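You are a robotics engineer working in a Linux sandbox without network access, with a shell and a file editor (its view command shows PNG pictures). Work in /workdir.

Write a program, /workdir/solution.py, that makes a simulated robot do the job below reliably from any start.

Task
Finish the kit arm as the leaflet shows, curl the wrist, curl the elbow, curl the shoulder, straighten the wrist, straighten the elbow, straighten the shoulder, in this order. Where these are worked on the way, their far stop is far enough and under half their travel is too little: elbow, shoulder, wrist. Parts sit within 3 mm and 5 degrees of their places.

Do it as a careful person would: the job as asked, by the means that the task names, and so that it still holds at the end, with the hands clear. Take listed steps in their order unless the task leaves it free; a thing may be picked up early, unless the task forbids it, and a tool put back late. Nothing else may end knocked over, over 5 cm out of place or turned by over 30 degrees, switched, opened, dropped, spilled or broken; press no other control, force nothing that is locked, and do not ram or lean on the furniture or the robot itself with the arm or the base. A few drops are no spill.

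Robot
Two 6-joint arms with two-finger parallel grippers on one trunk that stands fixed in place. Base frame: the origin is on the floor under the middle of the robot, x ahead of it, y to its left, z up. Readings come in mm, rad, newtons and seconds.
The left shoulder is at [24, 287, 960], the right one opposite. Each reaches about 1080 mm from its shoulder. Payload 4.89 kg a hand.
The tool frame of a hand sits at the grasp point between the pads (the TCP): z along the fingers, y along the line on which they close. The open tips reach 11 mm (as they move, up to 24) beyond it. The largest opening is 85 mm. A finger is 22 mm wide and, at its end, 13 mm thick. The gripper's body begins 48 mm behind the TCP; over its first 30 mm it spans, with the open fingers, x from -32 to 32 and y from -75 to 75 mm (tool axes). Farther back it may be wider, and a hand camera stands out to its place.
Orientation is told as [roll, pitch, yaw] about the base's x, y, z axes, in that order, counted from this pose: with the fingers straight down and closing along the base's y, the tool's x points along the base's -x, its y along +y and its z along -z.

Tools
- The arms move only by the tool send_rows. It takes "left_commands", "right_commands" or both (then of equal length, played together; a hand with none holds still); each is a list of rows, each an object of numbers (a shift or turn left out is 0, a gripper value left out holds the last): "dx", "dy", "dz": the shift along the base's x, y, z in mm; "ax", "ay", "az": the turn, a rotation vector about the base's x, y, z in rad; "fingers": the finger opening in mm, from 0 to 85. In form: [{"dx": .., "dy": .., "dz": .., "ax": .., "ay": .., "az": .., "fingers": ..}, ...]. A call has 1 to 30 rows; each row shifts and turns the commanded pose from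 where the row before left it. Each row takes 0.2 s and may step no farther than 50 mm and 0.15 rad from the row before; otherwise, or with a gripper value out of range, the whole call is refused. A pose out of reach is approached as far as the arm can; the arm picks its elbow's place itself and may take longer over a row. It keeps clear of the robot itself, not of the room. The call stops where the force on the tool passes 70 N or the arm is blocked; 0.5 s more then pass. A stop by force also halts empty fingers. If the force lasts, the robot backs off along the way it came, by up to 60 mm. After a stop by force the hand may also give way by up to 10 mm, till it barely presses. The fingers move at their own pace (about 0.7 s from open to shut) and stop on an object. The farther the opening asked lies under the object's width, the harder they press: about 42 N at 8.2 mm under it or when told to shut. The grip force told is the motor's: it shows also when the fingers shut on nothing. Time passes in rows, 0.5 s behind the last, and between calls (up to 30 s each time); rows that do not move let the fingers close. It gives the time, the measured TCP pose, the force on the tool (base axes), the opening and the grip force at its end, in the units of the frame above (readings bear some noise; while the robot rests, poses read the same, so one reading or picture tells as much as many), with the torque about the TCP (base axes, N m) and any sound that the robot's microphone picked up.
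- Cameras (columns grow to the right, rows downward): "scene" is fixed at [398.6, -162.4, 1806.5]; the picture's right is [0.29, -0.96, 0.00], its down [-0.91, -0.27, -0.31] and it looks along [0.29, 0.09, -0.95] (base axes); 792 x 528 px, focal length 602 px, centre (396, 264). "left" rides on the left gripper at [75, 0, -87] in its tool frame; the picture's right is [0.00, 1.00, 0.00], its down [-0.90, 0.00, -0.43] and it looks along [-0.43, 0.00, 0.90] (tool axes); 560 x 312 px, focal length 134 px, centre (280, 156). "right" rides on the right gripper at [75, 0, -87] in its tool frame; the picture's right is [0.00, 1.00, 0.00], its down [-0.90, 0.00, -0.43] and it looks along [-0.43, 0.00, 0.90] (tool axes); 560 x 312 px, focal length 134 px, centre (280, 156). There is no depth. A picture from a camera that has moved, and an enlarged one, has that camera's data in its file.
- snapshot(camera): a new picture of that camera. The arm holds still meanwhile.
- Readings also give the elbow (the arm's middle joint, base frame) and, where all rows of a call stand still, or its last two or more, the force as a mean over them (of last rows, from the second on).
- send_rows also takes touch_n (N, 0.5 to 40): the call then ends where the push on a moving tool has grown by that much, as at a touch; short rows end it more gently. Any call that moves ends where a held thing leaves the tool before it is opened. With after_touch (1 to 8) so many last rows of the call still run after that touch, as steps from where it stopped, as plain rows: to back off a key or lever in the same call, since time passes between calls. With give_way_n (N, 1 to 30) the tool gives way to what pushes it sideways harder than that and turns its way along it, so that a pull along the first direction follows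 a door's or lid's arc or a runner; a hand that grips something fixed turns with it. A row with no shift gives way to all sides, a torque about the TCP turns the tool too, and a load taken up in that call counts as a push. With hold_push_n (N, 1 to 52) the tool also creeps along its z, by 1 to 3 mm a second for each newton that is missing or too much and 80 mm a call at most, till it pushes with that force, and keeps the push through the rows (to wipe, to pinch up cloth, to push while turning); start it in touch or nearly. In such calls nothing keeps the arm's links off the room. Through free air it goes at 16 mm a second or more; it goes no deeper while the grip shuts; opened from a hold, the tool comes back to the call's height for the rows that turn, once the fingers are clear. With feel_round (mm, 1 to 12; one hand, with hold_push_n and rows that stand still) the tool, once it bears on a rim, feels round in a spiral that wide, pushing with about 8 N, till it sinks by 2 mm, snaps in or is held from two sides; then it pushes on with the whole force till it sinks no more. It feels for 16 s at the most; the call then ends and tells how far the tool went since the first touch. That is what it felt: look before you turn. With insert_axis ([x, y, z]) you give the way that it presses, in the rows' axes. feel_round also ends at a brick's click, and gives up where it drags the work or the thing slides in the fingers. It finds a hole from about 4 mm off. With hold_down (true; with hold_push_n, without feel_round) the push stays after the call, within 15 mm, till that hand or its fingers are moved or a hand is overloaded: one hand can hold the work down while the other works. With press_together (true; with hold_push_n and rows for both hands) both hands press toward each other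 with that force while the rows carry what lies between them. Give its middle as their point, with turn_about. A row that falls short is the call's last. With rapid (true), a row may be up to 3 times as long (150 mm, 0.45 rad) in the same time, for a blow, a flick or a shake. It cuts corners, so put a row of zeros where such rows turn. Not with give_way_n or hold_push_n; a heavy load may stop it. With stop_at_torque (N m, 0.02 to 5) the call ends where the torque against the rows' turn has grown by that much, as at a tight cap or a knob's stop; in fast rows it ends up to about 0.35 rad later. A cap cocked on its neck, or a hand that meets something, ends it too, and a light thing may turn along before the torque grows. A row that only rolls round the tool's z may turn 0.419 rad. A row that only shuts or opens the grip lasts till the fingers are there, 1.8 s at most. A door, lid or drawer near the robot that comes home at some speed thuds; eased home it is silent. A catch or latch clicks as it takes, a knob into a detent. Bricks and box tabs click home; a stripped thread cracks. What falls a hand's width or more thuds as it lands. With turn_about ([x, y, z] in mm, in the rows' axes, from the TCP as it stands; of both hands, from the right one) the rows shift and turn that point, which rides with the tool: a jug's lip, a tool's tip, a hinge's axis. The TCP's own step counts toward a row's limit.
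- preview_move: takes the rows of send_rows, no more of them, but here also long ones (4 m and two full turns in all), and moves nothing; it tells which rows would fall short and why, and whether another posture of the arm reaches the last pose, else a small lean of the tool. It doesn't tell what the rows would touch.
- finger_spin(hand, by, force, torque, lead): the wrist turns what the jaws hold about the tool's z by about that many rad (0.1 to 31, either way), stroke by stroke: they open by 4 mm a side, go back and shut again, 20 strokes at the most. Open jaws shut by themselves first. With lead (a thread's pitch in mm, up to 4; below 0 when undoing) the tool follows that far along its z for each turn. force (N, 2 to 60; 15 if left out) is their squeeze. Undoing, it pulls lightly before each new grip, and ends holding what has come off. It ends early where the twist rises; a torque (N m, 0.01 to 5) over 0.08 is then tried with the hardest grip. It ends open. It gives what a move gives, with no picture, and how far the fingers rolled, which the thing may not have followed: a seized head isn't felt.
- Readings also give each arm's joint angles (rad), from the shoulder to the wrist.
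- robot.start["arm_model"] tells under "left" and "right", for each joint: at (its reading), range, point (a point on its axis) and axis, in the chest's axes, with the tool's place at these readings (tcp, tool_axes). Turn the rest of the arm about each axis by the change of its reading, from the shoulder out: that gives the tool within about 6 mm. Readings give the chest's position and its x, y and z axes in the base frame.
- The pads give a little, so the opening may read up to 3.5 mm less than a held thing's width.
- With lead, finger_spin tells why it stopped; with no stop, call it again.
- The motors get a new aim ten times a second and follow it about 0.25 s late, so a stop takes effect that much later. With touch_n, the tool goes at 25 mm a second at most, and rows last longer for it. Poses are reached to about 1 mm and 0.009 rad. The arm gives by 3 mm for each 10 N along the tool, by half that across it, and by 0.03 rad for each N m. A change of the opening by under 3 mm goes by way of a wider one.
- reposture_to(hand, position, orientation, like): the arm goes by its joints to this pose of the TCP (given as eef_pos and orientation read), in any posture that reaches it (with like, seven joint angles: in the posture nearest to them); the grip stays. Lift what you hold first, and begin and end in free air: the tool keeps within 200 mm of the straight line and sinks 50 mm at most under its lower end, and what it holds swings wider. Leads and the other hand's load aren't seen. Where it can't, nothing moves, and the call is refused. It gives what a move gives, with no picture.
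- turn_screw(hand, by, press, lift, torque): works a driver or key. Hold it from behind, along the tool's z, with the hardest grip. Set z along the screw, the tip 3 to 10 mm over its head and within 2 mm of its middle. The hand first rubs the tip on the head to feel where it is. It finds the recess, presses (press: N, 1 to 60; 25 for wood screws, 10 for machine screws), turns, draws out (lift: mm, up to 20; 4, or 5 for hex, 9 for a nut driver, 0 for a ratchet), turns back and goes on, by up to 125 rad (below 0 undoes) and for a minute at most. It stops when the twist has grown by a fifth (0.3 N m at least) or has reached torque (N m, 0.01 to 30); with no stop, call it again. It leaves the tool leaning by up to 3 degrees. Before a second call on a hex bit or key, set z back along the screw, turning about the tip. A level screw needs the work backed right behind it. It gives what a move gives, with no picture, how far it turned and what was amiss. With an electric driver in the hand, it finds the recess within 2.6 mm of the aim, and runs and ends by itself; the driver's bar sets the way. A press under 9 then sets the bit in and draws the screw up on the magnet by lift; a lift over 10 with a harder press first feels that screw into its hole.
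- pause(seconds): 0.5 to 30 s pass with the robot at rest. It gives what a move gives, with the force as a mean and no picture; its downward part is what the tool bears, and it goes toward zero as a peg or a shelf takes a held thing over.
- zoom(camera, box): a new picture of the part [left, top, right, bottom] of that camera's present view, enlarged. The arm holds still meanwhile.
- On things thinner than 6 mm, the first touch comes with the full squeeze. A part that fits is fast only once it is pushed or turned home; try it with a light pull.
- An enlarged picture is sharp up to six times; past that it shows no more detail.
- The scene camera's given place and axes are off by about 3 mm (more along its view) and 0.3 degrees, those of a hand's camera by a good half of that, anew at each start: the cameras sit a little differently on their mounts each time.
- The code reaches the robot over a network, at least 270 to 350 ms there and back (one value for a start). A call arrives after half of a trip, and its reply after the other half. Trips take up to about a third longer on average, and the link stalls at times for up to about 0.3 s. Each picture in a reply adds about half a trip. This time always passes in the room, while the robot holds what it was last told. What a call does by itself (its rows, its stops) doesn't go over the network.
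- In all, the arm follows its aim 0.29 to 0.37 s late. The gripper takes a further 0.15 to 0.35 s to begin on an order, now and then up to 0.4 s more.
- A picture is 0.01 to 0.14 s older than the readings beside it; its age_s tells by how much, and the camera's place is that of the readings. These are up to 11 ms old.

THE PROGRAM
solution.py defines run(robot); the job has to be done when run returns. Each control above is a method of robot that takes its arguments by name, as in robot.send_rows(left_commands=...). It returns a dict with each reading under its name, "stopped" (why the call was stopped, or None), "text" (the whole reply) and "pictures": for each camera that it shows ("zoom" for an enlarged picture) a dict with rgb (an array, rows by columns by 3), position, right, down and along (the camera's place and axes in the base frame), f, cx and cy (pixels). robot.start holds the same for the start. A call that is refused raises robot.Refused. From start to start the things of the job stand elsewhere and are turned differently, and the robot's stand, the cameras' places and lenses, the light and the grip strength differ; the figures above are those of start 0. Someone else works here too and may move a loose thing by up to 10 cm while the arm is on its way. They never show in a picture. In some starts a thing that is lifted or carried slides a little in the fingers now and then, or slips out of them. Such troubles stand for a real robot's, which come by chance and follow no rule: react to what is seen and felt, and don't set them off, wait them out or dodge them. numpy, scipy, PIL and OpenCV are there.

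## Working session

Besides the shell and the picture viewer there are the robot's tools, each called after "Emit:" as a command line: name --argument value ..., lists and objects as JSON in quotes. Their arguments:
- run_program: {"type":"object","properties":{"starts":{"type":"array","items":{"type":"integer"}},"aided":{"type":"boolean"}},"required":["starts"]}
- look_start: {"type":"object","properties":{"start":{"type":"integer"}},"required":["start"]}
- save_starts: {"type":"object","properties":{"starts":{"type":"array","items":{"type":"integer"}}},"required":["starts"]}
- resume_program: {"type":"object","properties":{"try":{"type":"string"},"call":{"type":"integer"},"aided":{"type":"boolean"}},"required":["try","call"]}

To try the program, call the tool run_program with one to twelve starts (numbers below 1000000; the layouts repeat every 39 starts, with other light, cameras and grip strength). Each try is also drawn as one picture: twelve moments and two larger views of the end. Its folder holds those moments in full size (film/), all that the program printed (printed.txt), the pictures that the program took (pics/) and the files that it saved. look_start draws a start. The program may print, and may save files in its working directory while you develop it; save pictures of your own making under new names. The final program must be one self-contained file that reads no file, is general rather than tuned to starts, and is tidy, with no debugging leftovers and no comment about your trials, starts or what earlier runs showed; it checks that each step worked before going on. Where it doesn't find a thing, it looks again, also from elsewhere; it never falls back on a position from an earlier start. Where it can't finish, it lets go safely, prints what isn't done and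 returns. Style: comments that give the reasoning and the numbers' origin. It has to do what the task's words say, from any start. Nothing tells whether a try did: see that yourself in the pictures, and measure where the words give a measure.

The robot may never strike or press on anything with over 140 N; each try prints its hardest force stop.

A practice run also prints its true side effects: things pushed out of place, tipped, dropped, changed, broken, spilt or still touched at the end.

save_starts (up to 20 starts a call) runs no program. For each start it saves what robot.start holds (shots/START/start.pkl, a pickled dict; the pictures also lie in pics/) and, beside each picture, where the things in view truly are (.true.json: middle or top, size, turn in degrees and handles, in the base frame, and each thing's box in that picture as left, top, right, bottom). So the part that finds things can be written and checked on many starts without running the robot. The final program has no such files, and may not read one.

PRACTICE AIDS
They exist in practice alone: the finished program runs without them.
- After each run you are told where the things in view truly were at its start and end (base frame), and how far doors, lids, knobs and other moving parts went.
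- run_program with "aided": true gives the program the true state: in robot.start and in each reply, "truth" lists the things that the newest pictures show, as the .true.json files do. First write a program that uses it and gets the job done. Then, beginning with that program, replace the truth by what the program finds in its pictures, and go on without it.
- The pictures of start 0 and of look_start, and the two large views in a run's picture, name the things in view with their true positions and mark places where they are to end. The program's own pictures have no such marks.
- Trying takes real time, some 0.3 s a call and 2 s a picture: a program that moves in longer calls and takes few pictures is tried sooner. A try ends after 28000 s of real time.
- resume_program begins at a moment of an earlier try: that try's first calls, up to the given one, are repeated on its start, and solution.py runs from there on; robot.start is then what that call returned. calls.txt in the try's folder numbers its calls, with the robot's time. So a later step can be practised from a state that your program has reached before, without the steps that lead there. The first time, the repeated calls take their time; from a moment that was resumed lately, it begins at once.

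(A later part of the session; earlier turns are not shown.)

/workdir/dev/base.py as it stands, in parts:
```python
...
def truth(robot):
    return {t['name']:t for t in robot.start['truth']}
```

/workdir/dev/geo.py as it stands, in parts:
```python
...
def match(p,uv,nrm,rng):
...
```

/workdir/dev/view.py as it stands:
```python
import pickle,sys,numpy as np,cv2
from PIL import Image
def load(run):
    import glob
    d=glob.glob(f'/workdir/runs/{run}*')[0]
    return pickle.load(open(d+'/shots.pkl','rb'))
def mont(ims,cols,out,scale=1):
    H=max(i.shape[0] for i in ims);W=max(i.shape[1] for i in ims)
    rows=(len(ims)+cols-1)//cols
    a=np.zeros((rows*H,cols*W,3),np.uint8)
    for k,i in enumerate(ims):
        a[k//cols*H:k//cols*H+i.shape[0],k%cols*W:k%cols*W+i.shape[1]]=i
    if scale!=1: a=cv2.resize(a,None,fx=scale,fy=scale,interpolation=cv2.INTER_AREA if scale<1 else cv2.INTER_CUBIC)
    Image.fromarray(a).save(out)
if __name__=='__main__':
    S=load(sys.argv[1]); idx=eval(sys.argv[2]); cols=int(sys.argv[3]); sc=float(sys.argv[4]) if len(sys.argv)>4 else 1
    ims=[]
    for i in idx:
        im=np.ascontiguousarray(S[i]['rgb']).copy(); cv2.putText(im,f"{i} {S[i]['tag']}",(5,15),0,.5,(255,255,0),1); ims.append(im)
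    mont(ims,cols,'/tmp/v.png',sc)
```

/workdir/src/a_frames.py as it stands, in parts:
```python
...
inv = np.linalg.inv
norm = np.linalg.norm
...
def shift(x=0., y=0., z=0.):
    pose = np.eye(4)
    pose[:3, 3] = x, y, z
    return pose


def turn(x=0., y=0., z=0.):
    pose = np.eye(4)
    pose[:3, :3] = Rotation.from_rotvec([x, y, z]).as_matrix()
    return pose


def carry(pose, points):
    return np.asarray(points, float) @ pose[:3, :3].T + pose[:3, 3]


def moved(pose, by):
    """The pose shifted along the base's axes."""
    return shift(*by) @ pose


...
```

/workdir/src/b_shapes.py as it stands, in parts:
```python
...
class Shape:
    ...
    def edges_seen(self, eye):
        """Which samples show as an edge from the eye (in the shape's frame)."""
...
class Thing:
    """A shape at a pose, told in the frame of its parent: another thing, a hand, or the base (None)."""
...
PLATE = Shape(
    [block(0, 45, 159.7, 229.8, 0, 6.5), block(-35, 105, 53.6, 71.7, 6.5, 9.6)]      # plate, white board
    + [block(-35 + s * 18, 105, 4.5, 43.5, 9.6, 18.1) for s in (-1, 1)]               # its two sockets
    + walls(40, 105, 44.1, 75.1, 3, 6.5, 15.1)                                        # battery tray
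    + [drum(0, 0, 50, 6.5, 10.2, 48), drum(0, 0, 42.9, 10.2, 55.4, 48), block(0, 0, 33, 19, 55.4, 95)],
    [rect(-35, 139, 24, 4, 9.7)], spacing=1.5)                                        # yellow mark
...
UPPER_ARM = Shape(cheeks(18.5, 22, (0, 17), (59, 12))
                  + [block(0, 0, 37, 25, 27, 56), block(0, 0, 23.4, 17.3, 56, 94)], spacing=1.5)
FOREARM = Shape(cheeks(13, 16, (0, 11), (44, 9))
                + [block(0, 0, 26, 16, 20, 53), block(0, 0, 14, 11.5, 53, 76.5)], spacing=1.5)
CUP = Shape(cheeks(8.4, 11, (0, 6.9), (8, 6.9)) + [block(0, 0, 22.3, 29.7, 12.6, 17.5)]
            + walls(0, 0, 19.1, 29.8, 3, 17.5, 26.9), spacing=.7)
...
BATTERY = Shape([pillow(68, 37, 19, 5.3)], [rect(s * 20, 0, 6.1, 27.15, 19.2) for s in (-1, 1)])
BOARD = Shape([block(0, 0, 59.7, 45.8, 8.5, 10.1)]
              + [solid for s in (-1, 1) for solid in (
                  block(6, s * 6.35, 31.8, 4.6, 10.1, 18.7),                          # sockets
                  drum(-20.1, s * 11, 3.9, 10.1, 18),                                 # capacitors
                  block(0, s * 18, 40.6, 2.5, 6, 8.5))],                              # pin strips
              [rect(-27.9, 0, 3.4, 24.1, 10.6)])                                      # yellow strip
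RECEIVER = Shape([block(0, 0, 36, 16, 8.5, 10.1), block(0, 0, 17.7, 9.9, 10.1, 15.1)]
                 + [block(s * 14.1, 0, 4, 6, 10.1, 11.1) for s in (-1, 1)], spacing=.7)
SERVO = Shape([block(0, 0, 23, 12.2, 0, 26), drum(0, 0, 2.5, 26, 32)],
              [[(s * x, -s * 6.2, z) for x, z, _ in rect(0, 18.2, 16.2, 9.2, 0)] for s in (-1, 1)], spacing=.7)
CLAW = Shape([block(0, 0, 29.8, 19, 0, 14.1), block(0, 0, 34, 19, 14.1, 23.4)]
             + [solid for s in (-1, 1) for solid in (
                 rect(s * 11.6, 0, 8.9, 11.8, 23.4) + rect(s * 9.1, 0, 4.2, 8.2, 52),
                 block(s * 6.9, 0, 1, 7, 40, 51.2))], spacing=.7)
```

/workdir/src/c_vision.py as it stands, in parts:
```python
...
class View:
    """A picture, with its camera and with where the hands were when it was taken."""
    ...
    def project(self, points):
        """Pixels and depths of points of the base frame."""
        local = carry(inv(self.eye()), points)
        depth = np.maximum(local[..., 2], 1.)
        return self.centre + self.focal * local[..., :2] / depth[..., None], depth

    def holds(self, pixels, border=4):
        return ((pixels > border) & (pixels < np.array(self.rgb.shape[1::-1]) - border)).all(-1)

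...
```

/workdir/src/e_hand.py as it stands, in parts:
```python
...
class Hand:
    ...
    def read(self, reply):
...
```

Emit:
run_program --starts '[0,1,2,3,4,5,6,7,8,9,10,11]' --aided true

```text
start 0: the program ran to its end; ended at 15 s after 16 calls; force stops 0; side effects: none; picture: runs/013_start0/film.png
truly, at the start (base frame, mm): green battery pack middle [650.0, -1.0, 751.0], turned -94.0 degrees; black servo board middle [730.0, 170.0, 751.0], turned -177.0 degrees; red receiver stick middle [682.0, -90.0, 750.0], turned 164.0 degrees; purple claw servo middle [633.0, -192.0, 758.0], turned 113.0 degrees; white claw middle [710.0, 16.0, 768.0], turned -79.0 degrees; wrist middle [808.0, -50.0, 997.0], turned to 0.0 degrees (shut 0.0, open 50.0); elbow middle [808.0, -50.0, 948.0], turned to 0.0 degrees (shut 0.0, open 80.0); shoulder middle [808.0, -50.0, 872.0], turned to 0.0 degrees (shut 0.0, open 30.0)
truly, at the end (base frame, mm): green battery pack middle [650.0, -1.0, 751.0], turned -94.0 degrees; black servo board middle [730.0, 170.0, 751.0], turned -177.0 degrees; red receiver stick middle [682.0, -90.0, 750.0], turned 164.0 degrees; purple claw servo middle [633.0, -192.0, 758.0], turned 113.0 degrees; white claw middle [710.0, 16.0, 768.0], turned -79.0 degrees; wrist middle [808.0, -50.0, 997.0], turned to 0.0 degrees (shut 0.0, open 50.0); elbow middle [808.0, -50.0, 948.0], turned to 0.0 degrees (shut 0.0, open 80.0); shoulder middle [808.0, -50.0, 872.0], turned to 0.0 degrees (shut 0.0, open 30.0)
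truly, parts that move: wrist turns from 0 (shut) to 50 (open) degrees: 0 at the start, 0 to 0 on the way, 0 at the end; elbow turns from 0 (shut) to 80 (open) degrees: 0 at the start, 0 to 0 on the way, 0 at the end; shoulder turns from 0 (shut) to 30 (open) degrees: 0 at the start, 0 to 0 on the way, 0 at the end

start 1: the program ran to its end; ended at 15 s after 16 calls; force stops 0; side effects: none; picture: runs/013_start1/film.png
truly, at the start (base frame, mm): green battery pack middle [636.0, 168.0, 751.0], turned -90.0 degrees; black servo board middle [479.0, 3.0, 751.0], turned -140.0 degrees; red receiver stick middle [474.0, -205.0, 751.0], turned -14.0 degrees; purple claw servo middle [378.0, -66.0, 758.0], turned 139.0 degrees; white claw middle [441.0, -61.0, 768.0], turned -153.0 degrees; wrist middle [571.0, -76.0, 997.0], turned to 0.0 degrees (shut 0.0, open 50.0); elbow middle [571.0, -76.0, 948.0], turned to 0.0 degrees (shut 0.0, open 80.0); shoulder middle [571.0, -76.0, 872.0], turned to 0.0 degrees (shut 0.0, open 30.0)
truly, at the end (base frame, mm): green battery pack middle [636.0, 168.0, 751.0], turned -90.0 degrees; black servo board middle [479.0, 3.0, 751.0], turned -140.0 degrees; red receiver stick middle [474.0, -205.0, 751.0], turned -14.0 degrees; purple claw servo middle [378.0, -66.0, 758.0], turned 139.0 degrees; white claw middle [441.0, -61.0, 768.0], turned -153.0 degrees; wrist middle [571.0, -76.0, 997.0], turned to 0.0 degrees (shut 0.0, open 50.0); elbow middle [571.0, -76.0, 948.0], turned to 0.0 degrees (shut 0.0, open 80.0); shoulder middle [571.0, -76.0, 872.0], turned to 0.0 degrees (shut 0.0, open 30.0); kit arm leaflet middle [756.0, -191.0, 875.0], turned -137.0 degrees
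truly, parts that move: wrist turns from 0 (shut) to 50 (open) degrees: 0 at the start, 0 to 0 on the way, 0 at the end; elbow turns from 0 (shut) to 80 (open) degrees: 0 at the start, 0 to 0 on the way, 0 at the end; shoulder turns from 0 (shut) to 30 (open) degrees: 0 at the start, 0 to 0 on the way, 0 at the end

start 2: the program ran to its end; ended at 13 s after 16 calls; force stops 0; side effects: none; picture: runs/013_start2/film.png
truly, at the start (base frame, mm): green battery pack middle [531.0, 77.0, 751.0], turned -118.0 degrees; black servo board middle [684.0, 242.0, 751.0], turned 161.0 degrees; red receiver stick middle [454.0, 49.0, 750.0], turned -106.0 degrees; purple claw servo middle [598.0, 110.0, 758.0], turned 117.0 degrees; white claw middle [457.0, -20.0, 768.0], turned 111.0 degrees; wrist middle [642.0, -6.0, 997.0], turned to 0.0 degrees (shut 0.0, open 50.0); elbow middle [642.0, -6.0, 948.0], turned to 0.0 degrees (shut 0.0, open 80.0); shoulder middle [642.0, -6.0, 872.0], turned to 0.0 degrees (shut 0.0, open 30.0)
truly, at the end (base frame, mm): green battery pack middle [531.0, 77.0, 751.0], turned -118.0 degrees; black servo board middle [684.0, 242.0, 751.0], turned 161.0 degrees; red receiver stick middle [454.0, 49.0, 750.0], turned -106.0 degrees; purple claw servo middle [598.0, 110.0, 758.0], turned 117.0 degrees; white claw middle [457.0, -20.0, 768.0], turned 111.0 degrees; wrist middle [642.0, -6.0, 997.0], turned to 0.0 degrees (shut 0.0, open 50.0); elbow middle [642.0, -6.0, 948.0], turned to 0.0 degrees (shut 0.0, open 80.0); shoulder middle [642.0, -6.0, 872.0], turned to 0.0 degrees (shut 0.0, open 30.0); kit arm leaflet middle [810.0, -140.0, 875.0], turned -139.0 degrees
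truly, parts that move: wrist turns from 0 (shut) to 50 (open) degrees: 0 at the start, 0 to 0 on the way, 0 at the end; elbow turns from 0 (shut) to 80 (open) degrees: 0 at the start, 0 to 0 on the way, 0 at the end; shoulder turns from 0 (shut) to 30 (open) degrees: 0 at the start, 0 to 0 on the way, 0 at the end

start 3: the program ran to its end; ended at 13 s after 16 calls; force stops 0; side effects: none; picture: runs/013_start3/film.png
truly, at the start (base frame, mm): green battery pack middle [521.0, 86.0, 751.0], turned 161.0 degrees; black servo board middle [619.0, 150.0, 751.0], turned -140.0 degrees; red receiver stick middle [687.0, 288.0, 750.0], turned 43.0 degrees; purple claw servo middle [538.0, 154.0, 758.0], turned 96.0 degrees; white claw middle [542.0, -42.0, 769.0], turned 175.0 degrees; wrist middle [677.0, 30.0, 997.0], turned to 0.0 degrees (shut 0.0, open 50.0); elbow middle [677.0, 30.0, 948.0], turned to 0.0 degrees (shut 0.0, open 80.0); shoulder middle [677.0, 30.0, 872.0], turned to 0.0 degrees (shut 0.0, open 30.0)
truly, at the end (base frame, mm): green battery pack middle [521.0, 86.0, 751.0], turned 161.0 degrees; black servo board middle [619.0, 150.0, 751.0], turned -140.0 degrees; red receiver stick middle [687.0, 288.0, 750.0], turned 43.0 degrees; purple claw servo middle [538.0, 154.0, 758.0], turned 96.0 degrees; white claw middle [542.0, -42.0, 769.0], turned 175.0 degrees; wrist middle [677.0, 30.0, 997.0], turned to 0.0 degrees (shut 0.0, open 50.0); elbow middle [677.0, 30.0, 948.0], turned to 0.0 degrees (shut 0.0, open 80.0); shoulder middle [677.0, 30.0, 872.0], turned to 0.0 degrees (shut 0.0, open 30.0); kit arm leaflet middle [844.0, -110.0, 875.0], turned -134.0 degrees
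truly, parts that move: wrist turns from 0 (shut) to 50 (open) degrees: 0 at the start, 0 to 0 on the way, 0 at the end; elbow turns from 0 (shut) to 80 (open) degrees: 0 at the start, 0 to 0 on the way, 0 at the end; shoulder turns from 0 (shut) to 30 (open) degrees: 0 at the start, 0 to 0 on the way, 0 at the end

start 4: the program ran to its end; ended at 15 s after 16 calls; force stops 0; side effects: none; picture: runs/013_start4/film.png
truly, at the start (base frame, mm): green battery pack middle [912.0, 84.0, 751.0], turned -20.0 degrees; black servo board middle [691.0, -53.0, 751.0], turned 63.0 degrees; red receiver stick middle [857.0, 165.0, 750.0], turned -94.0 degrees; purple claw servo middle [734.0, 8.0, 758.0], turned 129.0 degrees; white claw middle [737.0, -196.0, 769.0], turned 167.0 degrees; wrist middle [819.0, -112.0, 997.0], turned to 0.0 degrees (shut 0.0, open 50.0); elbow middle [819.0, -112.0, 948.0], turned to 0.0 degrees (shut 0.0, open 80.0); shoulder middle [819.0, -112.0, 872.0], turned to 0.0 degrees (shut 0.0, open 30.0)
truly, at the end (base frame, mm): green battery pack middle [912.0, 84.0, 751.0], turned -20.0 degrees; black servo board middle [691.0, -53.0, 751.0], turned 63.0 degrees; purple claw servo middle [734.0, 8.0, 758.0], turned 129.0 degrees; white claw middle [737.0, -196.0, 769.0], turned 167.0 degrees; wrist middle [819.0, -112.0, 997.0], turned to 0.0 degrees (shut 0.0, open 50.0); elbow middle [819.0, -112.0, 948.0], turned to 0.0 degrees (shut 0.0, open 80.0); shoulder middle [819.0, -112.0, 872.0], turned to 0.0 degrees (shut 0.0, open 30.0)
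truly, parts that move: wrist turns from 0 (shut) to 50 (open) degrees: 0 at the start, 0 to 0 on the way, 0 at the end; elbow turns from 0 (shut) to 80 (open) degrees: 0 at the start, 0 to 0 on the way, 0 at the end; shoulder turns from 0 (shut) to 30 (open) degrees: 0 at the start, 0 to 0 on the way, 0 at the end

start 5: the program ran to its end; ended at 13 s after 16 calls; force stops 0; side effects: none; picture: runs/013_start5/film.png
truly, at the start (base frame, mm): green battery pack middle [453.0, -109.0, 752.0], turned 97.0 degrees; black servo board middle [717.0, 220.0, 751.0], turned 25.0 degrees; red receiver stick middle [640.0, 157.0, 750.0], turned 53.0 degrees; purple claw servo middle [390.0, -13.0, 758.0], turned -5.0 degrees; white claw middle [532.0, 75.0, 768.0], turned -84.0 degrees; wrist middle [642.0, -6.0, 997.0], turned to 0.0 degrees (shut 0.0, open 50.0); elbow middle [642.0, -6.0, 948.0], turned to 0.0 degrees (shut 0.0, open 80.0); shoulder middle [642.0, -6.0, 872.0], turned to 0.0 degrees (shut 0.0, open 30.0)
truly, at the end (base frame, mm): green battery pack middle [453.0, -109.0, 752.0], turned 97.0 degrees; black servo board middle [717.0, 220.0, 751.0], turned 25.0 degrees; red receiver stick middle [640.0, 157.0, 750.0], turned 53.0 degrees; purple claw servo middle [390.0, -13.0, 758.0], turned -5.0 degrees; white claw middle [532.0, 75.0, 768.0], turned -84.0 degrees; wrist middle [642.0, -6.0, 997.0], turned to 0.0 degrees (shut 0.0, open 50.0); elbow middle [642.0, -6.0, 948.0], turned to 0.0 degrees (shut 0.0, open 80.0); shoulder middle [642.0, -6.0, 872.0], turned to 0.0 degrees (shut 0.0, open 30.0)
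truly, parts that move: wrist turns from 0 (shut) to 50 (open) degrees: 0 at the start, 0 to 0 on the way, 0 at the end; elbow turns from 0 (shut) to 80 (open) degrees: 0 at the start, 0 to 0 on the way, 0 at the end; shoulder turns from 0 (shut) to 30 (open) degrees: 0 at the start, 0 to 0 on the way, 0 at the end

start 6: the program ran to its end; ended at 14 s after 16 calls; force stops 0; side effects: none; picture: runs/013_start6/film.png
truly, at the start (base frame, mm): green battery pack middle [657.0, 48.0, 751.0], turned -145.0 degrees; black servo board middle [833.0, 87.0, 751.0], turned 30.0 degrees; red receiver stick middle [562.0, -133.0, 750.0], turned 12.0 degrees; purple claw servo middle [506.0, -127.0, 758.0], turned -127.0 degrees; white claw middle [598.0, -218.0, 769.0], turned 36.0 degrees; wrist middle [748.0, -112.0, 997.0], turned to 0.0 degrees (shut 0.0, open 50.0); elbow middle [748.0, -112.0, 948.0], turned to 0.0 degrees (shut 0.0, open 80.0); shoulder middle [748.0, -112.0, 872.0], turned to 0.0 degrees (shut 0.0, open 30.0)
truly, at the end (base frame, mm): green battery pack middle [657.0, 48.0, 751.0], turned -145.0 degrees; black servo board middle [833.0, 87.0, 751.0], turned 30.0 degrees; red receiver stick middle [562.0, -133.0, 750.0], turned 12.0 degrees; purple claw servo middle [506.0, -127.0, 758.0], turned -127.0 degrees; white claw middle [598.0, -218.0, 769.0], turned 36.0 degrees; wrist middle [748.0, -112.0, 997.0], turned to 0.0 degrees (shut 0.0, open 50.0); elbow middle [748.0, -112.0, 948.0], turned to 0.0 degrees (shut 0.0, open 80.0); shoulder middle [748.0, -112.0, 872.0], turned to 0.0 degrees (shut 0.0, open 30.0); kit arm leaflet middle [926.0, -231.0, 875.0], turned -129.0 degrees
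truly, parts that move: wrist turns from 0 (shut) to 50 (open) degrees: 0 at the start, 0 to 0 on the way, 0 at the end; elbow turns from 0 (shut) to 80 (open) degrees: 0 at the start, 0 to 0 on the way, 0 at the end; shoulder turns from 0 (shut) to 30 (open) degrees: 0 at the start, 0 to 0 on the way, 0 at the end

start 7: the program ran to its end; ended at 14 s after 16 calls; force stops 0; side effects: none; picture: runs/013_start7/film.png
truly, at the start (base frame, mm): green battery pack middle [653.0, 132.0, 751.0], turned -140.0 degrees; black servo board middle [713.0, 68.0, 751.0], turned 52.0 degrees; red receiver stick middle [521.0, -110.0, 750.0], turned -66.0 degrees; purple claw servo middle [495.0, -38.0, 758.0], turned 68.0 degrees; white claw middle [577.0, -72.0, 768.0], turned 22.0 degrees; wrist middle [748.0, -41.0, 997.0], turned to 0.0 degrees (shut 0.0, open 50.0); elbow middle [748.0, -41.0, 948.0], turned to 0.0 degrees (shut 0.0, open 80.0); shoulder middle [748.0, -41.0, 872.0], turned to 0.0 degrees (shut 0.0, open 30.0)
truly, at the end (base frame, mm): green battery pack middle [653.0, 132.0, 751.0], turned -140.0 degrees; black servo board middle [713.0, 68.0, 751.0], turned 52.0 degrees; red receiver stick middle [521.0, -110.0, 750.0], turned -66.0 degrees; purple claw servo middle [495.0, -38.0, 758.0], turned 68.0 degrees; white claw middle [577.0, -72.0, 768.0], turned 22.0 degrees; wrist middle [748.0, -41.0, 997.0], turned to 0.0 degrees (shut 0.0, open 50.0); elbow middle [748.0, -41.0, 948.0], turned to 0.0 degrees (shut 0.0, open 80.0); shoulder middle [748.0, -41.0, 872.0], turned to 0.0 degrees (shut 0.0, open 30.0)
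truly, parts that move: wrist turns from 0 (shut) to 50 (open) degrees: 0 at the start, 0 to 0 on the way, 0 at the end; elbow turns from 0 (shut) to 80 (open) degrees: 0 at the start, 0 to 0 on the way, 0 at the end; shoulder turns from 0 (shut) to 30 (open) degrees: 0 at the start, 0 to 0 on the way, 0 at the end

start 8: the program ran to its end; ended at 13 s after 16 calls; force stops 0; side effects: none; picture: runs/013_start8/film.png
truly, at the start (base frame, mm): green battery pack middle [540.0, 181.0, 751.0], turned -46.0 degrees; black servo board middle [663.0, 255.0, 751.0], turned 110.0 degrees; red receiver stick middle [517.0, -84.0, 751.0], turned 170.0 degrees; purple claw servo middle [474.0, 118.0, 758.0], turned -166.0 degrees; white claw middle [419.0, 45.0, 768.0], turned -177.0 degrees; wrist middle [607.0, 30.0, 997.0], turned to 0.0 degrees (shut 0.0, open 50.0); elbow middle [607.0, 30.0, 948.0], turned to 0.0 degrees (shut 0.0, open 80.0); shoulder middle [607.0, 30.0, 872.0], turned to 0.0 degrees (shut 0.0, open 30.0); black bump stop middle [703.0, 345.0, 750.0], turned -135.0 degrees; flanged rod bearing middle [745.0, 302.0, 760.0], turned -135.0 degrees; black bump stop middle [747.0, 389.0, 750.0], turned -135.0 degrees; flanged rod bearing middle [789.0, 346.0, 760.0], turned -135.0 degrees; black bump stop middle [791.0, 433.0, 750.0], turned -135.0 degrees
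truly, at the end (base frame, mm): green battery pack middle [540.0, 181.0, 751.0], turned -46.0 degrees; black servo board middle [663.0, 255.0, 751.0], turned 110.0 degrees; red receiver stick middle [517.0, -84.0, 751.0], turned 170.0 degrees; purple claw servo middle [474.0, 118.0, 758.0], turned -166.0 degrees; white claw middle [419.0, 45.0, 768.0], turned -177.0 degrees; wrist middle [607.0, 30.0, 997.0], turned to 0.0 degrees (shut 0.0, open 50.0); elbow middle [607.0, 30.0, 948.0], turned to 0.0 degrees (shut 0.0, open 80.0); shoulder middle [607.0, 30.0, 872.0], turned to 0.0 degrees (shut 0.0, open 30.0)
truly, parts that move: wrist turns from 0 (shut) to 50 (open) degrees: 0 at the start, 0 to 0 on the way, 0 at the end; elbow turns from 0 (shut) to 80 (open) degrees: 0 at the start, 0 to 0 on the way, 0 at the end; shoulder turns from 0 (shut) to 30 (open) degrees: 0 at the start, 0 to 0 on the way, 0 at the end

start 9: the program ran to its end; ended at 14 s after 16 calls; force stops 0; side effects: none; picture: runs/013_start9/film.png
truly, at the start (base frame, mm): green battery pack middle [404.0, -58.0, 751.0], turned -58.0 degrees; black servo board middle [442.0, 219.0, 751.0], turned 65.0 degrees; red receiver stick middle [411.0, -184.0, 750.0], turned 122.0 degrees; purple claw servo middle [390.0, -248.0, 758.0], turned 101.0 degrees; white claw middle [478.0, -112.0, 768.0], turned -89.0 degrees; wrist middle [558.0, 0.0, 997.0], turned to 0.0 degrees (shut 0.0, open 50.0); elbow middle [558.0, 0.0, 948.0], turned to 0.0 degrees (shut 0.0, open 80.0); shoulder middle [558.0, 0.0, 872.0], turned to 0.0 degrees (shut 0.0, open 30.0)
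truly, at the end (base frame, mm): green battery pack middle [404.0, -58.0, 751.0], turned -58.0 degrees; black servo board middle [442.0, 219.0, 751.0], turned 65.0 degrees; red receiver stick middle [411.0, -184.0, 750.0], turned 122.0 degrees; purple claw servo middle [390.0, -248.0, 758.0], turned 101.0 degrees; white claw middle [478.0, -112.0, 768.0], turned -89.0 degrees; wrist middle [558.0, 0.0, 997.0], turned to 0.0 degrees (shut 0.0, open 50.0); elbow middle [558.0, 0.0, 948.0], turned to 0.0 degrees (shut 0.0, open 80.0); shoulder middle [558.0, 0.0, 872.0], turned to 0.0 degrees (shut 0.0, open 30.0); kit arm leaflet middle [765.0, 36.0, 875.0], turned -91.0 degrees
truly, parts that move: wrist turns from 0 (shut) to 50 (open) degrees: 0 at the start, 0 to 0 on the way, 0 at the end; elbow turns from 0 (shut) to 80 (open) degrees: 0 at the start, 0 to 0 on the way, 0 at the end; shoulder turns from 0 (shut) to 30 (open) degrees: 0 at the start, 0 to 0 on the way, 0 at the end

start 10: the program ran to its end; ended at 14 s after 16 calls; force stops 0; side effects: none; picture: runs/013_start10/film.png
truly, at the start (base frame, mm): green battery pack middle [388.0, 43.0, 751.0], turned -108.0 degrees; black servo board middle [356.0, 197.0, 751.0], turned 15.0 degrees; red receiver stick middle [355.0, -109.0, 750.0], turned 175.0 degrees; purple claw servo middle [535.0, -87.0, 759.0], turned -14.0 degrees; white claw middle [405.0, -152.0, 768.0], turned -142.0 degrees; wrist middle [508.0, 50.0, 997.0], turned to 0.0 degrees (shut 0.0, open 50.0); elbow middle [508.0, 50.0, 948.0], turned to 0.0 degrees (shut 0.0, open 80.0); shoulder middle [508.0, 50.0, 872.0], turned to 0.0 degrees (shut 0.0, open 30.0)
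truly, at the end (base frame, mm): green battery pack middle [388.0, 43.0, 751.0], turned -108.0 degrees; black servo board middle [356.0, 197.0, 751.0], turned 15.0 degrees; red receiver stick middle [355.0, -109.0, 750.0], turned 175.0 degrees; purple claw servo middle [535.0, -87.0, 759.0], turned -14.0 degrees; white claw middle [405.0, -152.0, 768.0], turned -142.0 degrees; wrist middle [508.0, 50.0, 997.0], turned to 0.0 degrees (shut 0.0, open 50.0); elbow middle [508.0, 50.0, 948.0], turned to 0.0 degrees (shut 0.0, open 80.0); shoulder middle [508.0, 50.0, 872.0], turned to 0.0 degrees (shut 0.0, open 30.0); kit arm leaflet middle [717.0, 80.0, 875.0], turned -92.0 degrees
truly, parts that move: wrist turns from 0 (shut) to 50 (open) degrees: 0 at the start, 0 to 0 on the way, 0 at the end; elbow turns from 0 (shut) to 80 (open) degrees: 0 at the start, 0 to 0 on the way, 0 at the end; shoulder turns from 0 (shut) to 30 (open) degrees: 0 at the start, 0 to 0 on the way, 0 at the end

start 11: the program ran to its end; ended at 15 s after 16 calls; force stops 0; side effects: none; picture: runs/013_start11/film.png
truly, at the start (base frame, mm): green battery pack middle [720.0, 67.0, 751.0], turned -67.0 degrees; black servo board middle [975.0, 105.0, 751.0], turned -5.0 degrees; red receiver stick middle [668.0, -184.0, 751.0], turned 12.0 degrees; purple claw servo middle [616.0, -51.0, 758.0], turned 151.0 degrees; white claw middle [669.0, -18.0, 768.0], turned 176.0 degrees; wrist middle [819.0, -41.0, 997.0], turned to 0.0 degrees (shut 0.0, open 50.0); elbow middle [819.0, -41.0, 948.0], turned to 0.0 degrees (shut 0.0, open 80.0); shoulder middle [819.0, -41.0, 872.0], turned to 0.0 degrees (shut 0.0, open 30.0)
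truly, at the end (base frame, mm): green battery pack middle [720.0, 67.0, 751.0], turned -67.0 degrees; black servo board middle [975.0, 105.0, 751.0], turned -5.0 degrees; red receiver stick middle [668.0, -184.0, 751.0], turned 12.0 degrees; purple claw servo middle [616.0, -51.0, 758.0], turned 151.0 degrees; white claw middle [669.0, -18.0, 768.0], turned 176.0 degrees; wrist middle [819.0, -41.0, 997.0], turned to 0.0 degrees (shut 0.0, open 50.0); elbow middle [819.0, -41.0, 948.0], turned to 0.0 degrees (shut 0.0, open 80.0); shoulder middle [819.0, -41.0, 872.0], turned to 0.0 degrees (shut 0.0, open 30.0)
truly, parts that move: wrist turns from 0 (shut) to 50 (open) degrees: 0 at the start, 0 to 0 on the way, 0 at the end; elbow turns from 0 (shut) to 80 (open) degrees: 0 at the start, 0 to 0 on the way, 0 at the end; shoulder turns from 0 (shut) to 30 (open) degrees: 0 at the start, 0 to 0 on the way, 0 at the end
```

```bash
cd /workdir; cat > dev/data.py <<'E'
import pickle,glob,json,sys,time,os
sys.path.insert(0,'/workdir/dev')
from view import mont
def source(*names): return ''.join(open(f'/workdir/src/{n}.py').read() for n in names)
E
python3 - <<'E'
import sys; sys.path.insert(0,'/workdir/dev')
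from data import *
exec(source('a_frames','b_shapes'))
ims=[]
for k in (0,3,4,7):
    V=pickle.load(open(f'/workdir/runs/013_start{k}/views.pkl','rb')); t=pickle.load(open(f'/workdir/runs/013_start{k}/truth.pkl','rb'))['shoulder']
    K=shift(*t['pivot'][:2],742)@turn(z=math.atan2(t['axis'][1],t['axis'][0]))
    for tag in ('scene tile','hand tile'):
        X,Y=np.meshgrid(np.arange(160,-230,-1.),np.arange(290,-300,-1.),indexing='ij'); P=carry(K,np.stack([X,Y,0*X+10],-1)); im=np.zeros(X.shape+(3,),np.uint8)
        for v in V:
            if v['tag']!=tag: continue
            E=v['campose'] if v['cam']=='scene' else v['tools'][v['cam']]@v['campose']
            l=carry(inv(E),P); px=(l[...,:2]/l[...,2:]*v['f']+[v['cx'],v['cy']]-.5).astype(np.float32)
            ok=((px>0)&(px<np.array(v['rgb'].shape[1::-1])-1)).all(-1); im[ok]=cv2.remap(cv2.GaussianBlur(v['rgb'],(0,0),.7),px,None,cv2.INTER_LINEAR)[ok]
        ims.append(im)
mont(ims,2,'/tmp/v.png')
E
```

```text
(no output)
```

View /tmp/v.png

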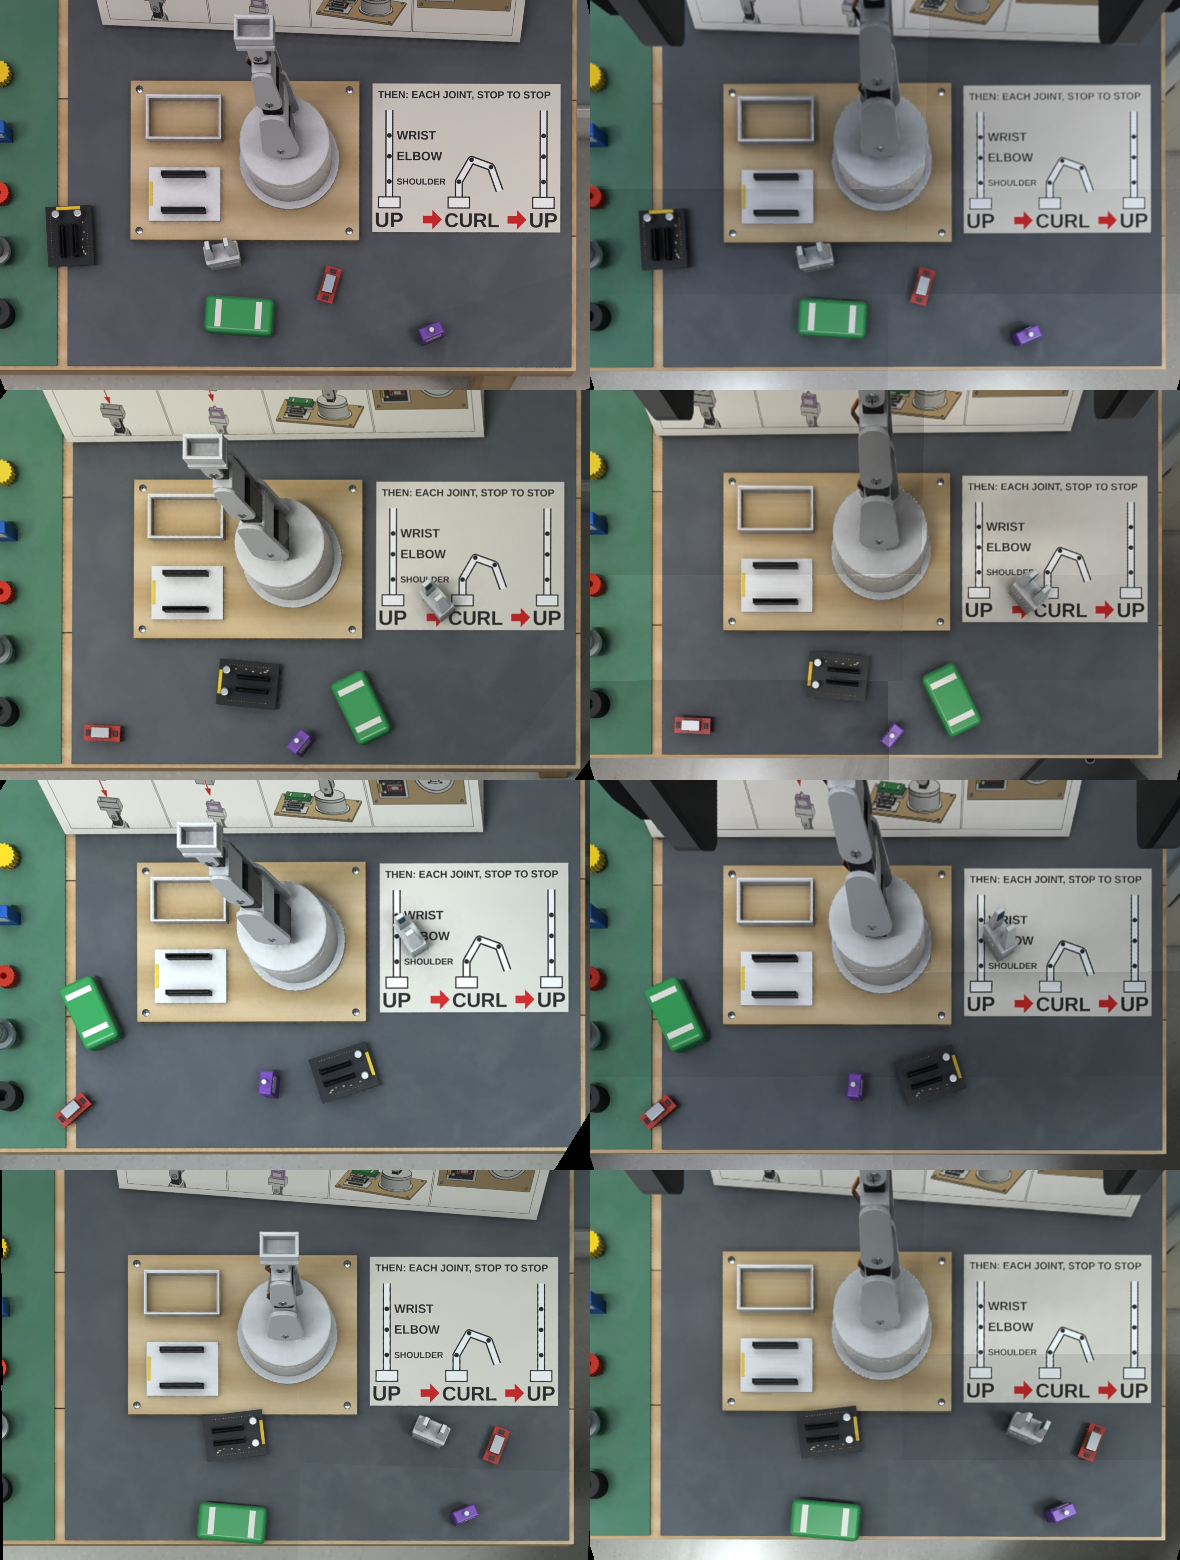

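```bash
cd /workdir/src; cat > c2_scan.py <<'E'


# ---------------------------------------------------------------- searching in pictures

def likeness(rgb, colour):
    """How much each pixel looks like the colour (0 to 1). Glare pales a colour but keeps its hue."""
    rgb, colour = np.asarray(rgb, np.float32), np.array(colour, np.float32)
    grey = rgb.mean(-1)
    tint, wanted = (rgb - grey[..., None]) / (grey[..., None] + 20), colour - colour.mean()
    strength = norm(tint, axis=-1)
    if norm(wanted) > 1:
        hue = tint @ wanted / norm(wanted) / (strength + 1e-6)
        return ((hue - .75) / .2).clip(0, 1) * (strength / .3).clip(0, 1)
    shade = (grey - 75) / 40 if colour[0] > 128 else (115 - grey) / 40
    return shade.clip(0, 1) * (2 - strength / .2).clip(0, 1)


def flat_map(views, frame, cells, cell, colour, known):
    """Lays views from one eye flat on the frame's x-y plane.

    Returns 9 layers: how clearly an edge runs in each of 8 directions (below 0: it runs across),
    and the likeness to the colour. Edges that the known things account for are left out.
    """
    grid = np.stack(np.meshgrid(np.arange(cells[0]), np.arange(cells[1]), [0], indexing="ij"), -1)[:, :, 0]
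    points = carry(frame, grid * cell)
    layers = np.zeros((9, *cells), np.float32)
    for view in views:
        pixels, depth = view.project(points)
        inside = view.holds(pixels, 5)
        if not inside.any():
            continue
        blur = .35 * cell * view.focal / np.median(depth[inside])
        flat = cv2.remap(cv2.GaussianBlur(view.smooth, (0, 0), blur), (pixels - .5).astype(np.float32), None,
                         cv2.INTER_LINEAR, borderMode=cv2.BORDER_REPLICATE)
        dx, dy = (cv2.Sobel(flat, -1, *order) / 8 for order in ((0, 1), (1, 0)))
        # Doubled angles make an edge count the same whichever side is the brighter one.
        run = -((dx + 1j * dy) ** 2).sum(2) / ((dx * dx + dy * dy).sum(2) + 6 ** 2)
        layers[:8, inside] = (run[inside] * np.exp(-1j * np.arange(8) * math.pi / 4)[:, None]).real
        layers[8, inside] = likeness(255 * (flat[inside] / 255) ** 1.25, colour)
    eye = carry(inv(frame), views[0].eye()[:3, 3])
    explained = np.zeros(cells, np.uint8)
    for thing in known:
        spots = np.rint(outline(thing.shape, inv(frame) @ thing.world(), eye)[0] / cell).astype(int)
        explained[tuple(spots[((spots >= 0) & (spots < cells)).all(1)].T)] = 1
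    layers[:8] *= 1 - cv2.dilate(explained, np.ones((5, 5), np.uint8))
    return layers


def outline(shape, pose, eye):
    """Where the shape's edges fall on the plane z = 0, seen from the eye, and their layers in a flat map."""
    seen = shape.edges_seen(carry(inv(pose), eye))
    rays = carry(pose, [shape.points[seen], shape.points[seen] + .01 * shape.tangents[seen]]) - eye
    spots, beside = eye[:2] - eye[2] * rays[..., :2] / np.minimum(rays[..., 2:], -1)
    return spots, np.rint(np.arctan2(*(beside - spots).T[::-1]) * 8 / math.pi).astype(int) % 8


def scan(views, frame, area, shape, rests, colour, known=(), cell=1.):
    """Slides the shape over the area ((x from, to), (y from, to)) of the frame's x-y plane.

    It is tried in each of the rests at every turn. Returns the matches as (score, pose), best first.
    """
    radius = norm(shape.size) / 2
    level = min(shape.size[2] / 2, 26)
    rim = math.ceil(2 * radius / cell)
    low, span = np.array(area)[:, 0], np.diff(area)[:, 0]
    corner = frame @ shift(*(low - rim * cell), level)
    inner = np.ceil(span / cell).astype(int)
    layers = flat_map(views, corner, tuple(inner + 2 * rim), cell, colour, known)
    eye = carry(inv(corner), views[0].eye()[:3, 3])
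    # One template serves as far as the changing line of sight shifts its top by 2 cells;
    # turns are so close that its far corner is off by as much.
    tiles = np.ceil(inner / (4 * eye[2] / level)).astype(int)
    tile = -(-inner // tiles)
    layers = np.pad(layers, ((0, 0), (0, tiles[0]), (0, tiles[1])))
    windows = np.lib.stride_tricks.sliding_window_view(layers, tile, (1, 2))
    turns = np.linspace(0, 2 * math.pi, max(24, round(math.pi * radius / 2 / cell / 2) * 2), endpoint=False)
    matches = []
    for first in itertools.product(*(rim + np.arange(n) * size for n, size in zip(tiles, tile))):
        centre = np.array(first) + tile // 2
        for rest, angle in itertools.product(rests, turns):
            pose = shift(*centre * cell, -level) @ turn(z=angle) @ rest
            spots, runs = outline(shape, pose, eye)
            some = slice(None, None, len(spots) // 120 + 1)
            spots, runs = spots[some] / cell - centre, runs[some]
            within = spots.mean(0) + .7 * (spots[::4] - spots.mean(0))
            rows, columns = (np.rint(np.vstack([spots, within])).astype(int).clip(-rim, rim - 1) + first).T
            score = (windows[runs, rows[:len(runs)], columns[:len(runs)]].mean(0)
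                     + .4 * windows[8, rows[len(runs):], columns[len(runs):]].mean(0))
            best = np.unravel_index(score.argmax(), score.shape)
            matches.append((score[best], corner @ moved(pose, [*(best - tile // 2) * cell, 0])))
    return sorted(matches, key=lambda match: -match[0])
E
cd /workdir; cat > dev/s1.py <<'E'
import sys; sys.path.insert(0,'/workdir/dev')
from data import *
exec(source('a_frames','b_shapes','c_vision','c2_scan','d_arm'))
class FakeCam:
    parent=None
    def __init__(s,T): s.T=T
    def world(s,v=None): return s.T
def mkview(v):
    E=v['campose'] if v['cam']=='scene' else v['tools'][v['cam']]@v['campose']
    return View(v,FakeCam(E),[])
def load(d):
    V=pickle.load(open(d+'/views.pkl','rb')); T=pickle.load(open(d+'/truth.pkl','rb')); t=T['shoulder']
    return V,T,shift(*t['pivot'][:2],742)@turn(z=math.atan2(t['axis'][1],t['axis'][0]))
PARTS=[('green battery pack',BATTERY,(40,150,80)),('black servo board',BOARD,(40,40,40)),('red receiver stick',RECEIVER,(180,50,45)),('purple claw servo',SERVO,(110,60,170)),('white claw',CLAW,(200,200,200))]
def yaw(T): return math.degrees(math.atan2(T[1,0],T[0,0]))
def kit(K):
    k=Thing(PLATE,K); sh=Thing(UPPER_ARM,shift(z=85),k); el=Thing(FOREARM,shift(z=85),sh); return [k,sh,el,Thing(CUP,shift(z=70),el)]
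if __name__=='__main__':
  for d in sys.argv[1:]:
    V,T,K=load(d)
    for tag in ('scene tile','hand tile'):
        vs=[mkview(v) for v in V if v['tag']==tag]; out=[]; t0=time.time()
        for name,shape,col in PARTS:
            if name not in T: continue
            m=scan(vs,K,((-215,110),(-285,265)),shape,[np.eye(4)],col,kit(K))
            c=np.array(T[name]['centre'][:2]); good=[x for x in m if norm(x[1][:2,3]-c)<12]; bad=[x for x in m if norm(x[1][:2,3]-c)>=30]
            per=360 if shape is BOARD else 180
            out.append(f"{name[:5]} {good[0][0]:.2f}/{bad[0][0]:.2f} e{norm(good[0][1][:2,3]-c):.0f},{(yaw(good[0][1])-T[name]['yaw']+per/2)%per-per/2:.0f}"+('!!' if bad[0][0]>good[0][0]-.05 else '') if good else name[:5]+' MISSED')
        print(d[-7:],tag[:4],' | '.join(out),f'{time.time()-t0:.0f}s',flush=True)
E
(python3 dev/s1.py runs/013_start{0,1,2,3,4,5} > /tmp/a.txt &  python3 dev/s1.py runs/013_start{6,7,8,9,10,11} > /tmp/b.txt; wait); cat /tmp/a.txt /tmp/b.txt
```

```text
_start0 scen green 1.13/0.61 e3,1 | black 0.93/0.65 e3,3 | red r 0.86/0.52 e2,5 | purpl 0.87/0.53 e2,-0 | white 0.77/0.80 e2,3!! 17s
_start0 hand green 1.14/0.63 e1,1 | black 1.00/0.64 e1,3 | red r 0.81/0.47 e4,-6 | purpl 1.06/0.53 e3,-0 | white 0.77/0.75 e2,3!! 19s
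_start1 scen green 1.16/0.65 e6,-1 | black 1.03/0.47 e4,-1 | red r 0.89/0.51 e4,3 | purpl 0.97/0.52 e4,-4 | white 0.91/0.82 e4,-3 16s
_start1 hand green 1.12/0.59 e2,-1 | black 0.79/0.52 e4,-1 | red r 0.89/0.49 e5,3 | purpl 0.98/0.50 e4,-4 | white 0.88/0.73 e4,4 20s
_start2 scen green 1.11/0.66 e7,3 | black 0.97/0.60 e6,-2 | red r 0.84/0.45 e9,5 | purpl 1.02/0.50 e7,7 | white 0.88/0.74 e8,3 16s
_start2 hand green 1.18/0.65 e1,3 | black 1.04/0.59 e1,-2 | red r 0.86/0.44 e2,5 | purpl 0.75/0.51 e3,7 | white 1.01/0.72 e2,-4 20s
_start3 scen green 1.13/0.64 e8,3 | black 1.02/0.70 e8,-1 | red r 0.99/0.48 e9,2 | purpl 0.88/0.58 e8,5 | white 0.78/0.76 e4,-5!! 15s
_start3 hand green 1.15/0.66 e0,3 | black 0.98/0.62 e2,-1 | red r 0.93/0.43 e2,2 | purpl 1.13/0.58 e1,-6 | white 0.75/0.74 e4,2!! 19s
_start4 scen green 1.08/0.66 e5,-2 | black 1.04/0.57 e5,0 | red r 0.98/0.46 e4,4 | purpl 0.96/0.47 e4,6 | white 0.86/0.71 e4,3 15s
_start4 hand green 1.04/0.59 e2,-2 | black 0.88/0.64 e3,0 | red r 0.90/0.45 e7,4 | purpl 1.09/0.54 e2,-5 | white 0.75/0.79 e3,3!! 20s
_start5 scen green 1.09/0.63 e7,-3 | black 1.03/0.59 e4,2 | red r 0.93/0.42 e4,3 | purpl 0.96/0.61 e4,5 | white 0.94/0.77 e3,-3 18s
_start5 hand green 1.01/0.66 e1,-3 | black 0.99/0.62 e1,2 | red r 0.88/0.52 e3,3 | purpl 0.85/0.53 e3,5 | white 0.88/0.71 e2,4 23s
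_start6 scen green 1.09/0.59 e7,1 | black 0.93/0.66 e8,3 | red r 0.98/0.58 e7,-1 | purpl 0.90/0.58 e7,3 | white 0.78/0.82 e5,-12!! 16s
_start6 hand green 1.11/0.64 e3,1 | black 0.94/0.60 e5,-3 | red r 0.94/0.52 e1,-1 | purpl 0.98/0.57 e4,3 | white 0.82/0.76 e4,2 19s
_start7 scen green 1.18/0.67 e6,2 | black 0.97/0.59 e6,-1 | red r 0.98/0.48 e4,-2 | purpl 0.98/0.58 e5,-0 | white 0.85/0.76 e3,-5 15s
_start7 hand green 1.17/0.68 e2,2 | black 0.94/0.61 e1,-1 | red r 0.89/0.44 e6,-2 | purpl 0.98/0.51 e2,-0 | white 0.87/0.73 e3,-5 19s
_start8 scen green 1.20/0.56 e7,1 | black 1.11/0.53 e9,1 | red r 0.87/0.51 e5,-1 | purpl 0.95/0.59 e7,-3 | white 0.93/0.80 e7,0 16s
_start8 hand green 1.18/0.66 e1,1 | black 1.15/0.57 e2,1 | red r 0.88/0.45 e5,-1 | purpl 1.16/0.52 e3,-3 | white 0.84/0.76 e5,-13 20s
_start9 scen green 1.17/0.66 e1,-0 | black 1.00/0.53 e3,1 | red r 0.94/0.47 e1,2 | purpl 0.90/0.55 e1,0 | white 0.88/0.85 e3,-1!! 15s
_start9 hand green 1.16/0.71 e1,-0 | black 0.99/0.49 e1,1 | red r 0.92/0.46 e3,2 | purpl 1.07/0.53 e0,0 | white 0.83/0.76 e1,-1 19s
start10 scen green 1.14/0.64 e7,-2 | black 0.99/0.72 e9,-3 | red r 0.85/0.44 e8,5 | purpl 1.08/0.57 e9,3 | white 0.82/0.76 e8,4 15s
start10 hand green 1.18/0.67 e1,3 | black 1.02/0.59 e1,-3 | red r 0.83/0.45 e4,5 | purpl 0.95/0.47 e2,-9 | white 0.87/0.72 e3,-3 19s
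start11 scen green 1.19/0.62 e8,-1 | black 1.02/0.68 e9,2 | red r 0.92/0.47 e6,-1 | purpl 1.02/0.55 e6,6 | white 1.05/0.79 e7,1 17s
start11 hand green 1.19/0.63 e3,-1 | black 0.95/0.68 e3,2 | red r 0.86/0.46 e6,-1 | purpl 0.83/0.59 e4,6 | white 0.71/0.78 e4,1!! 23s
```

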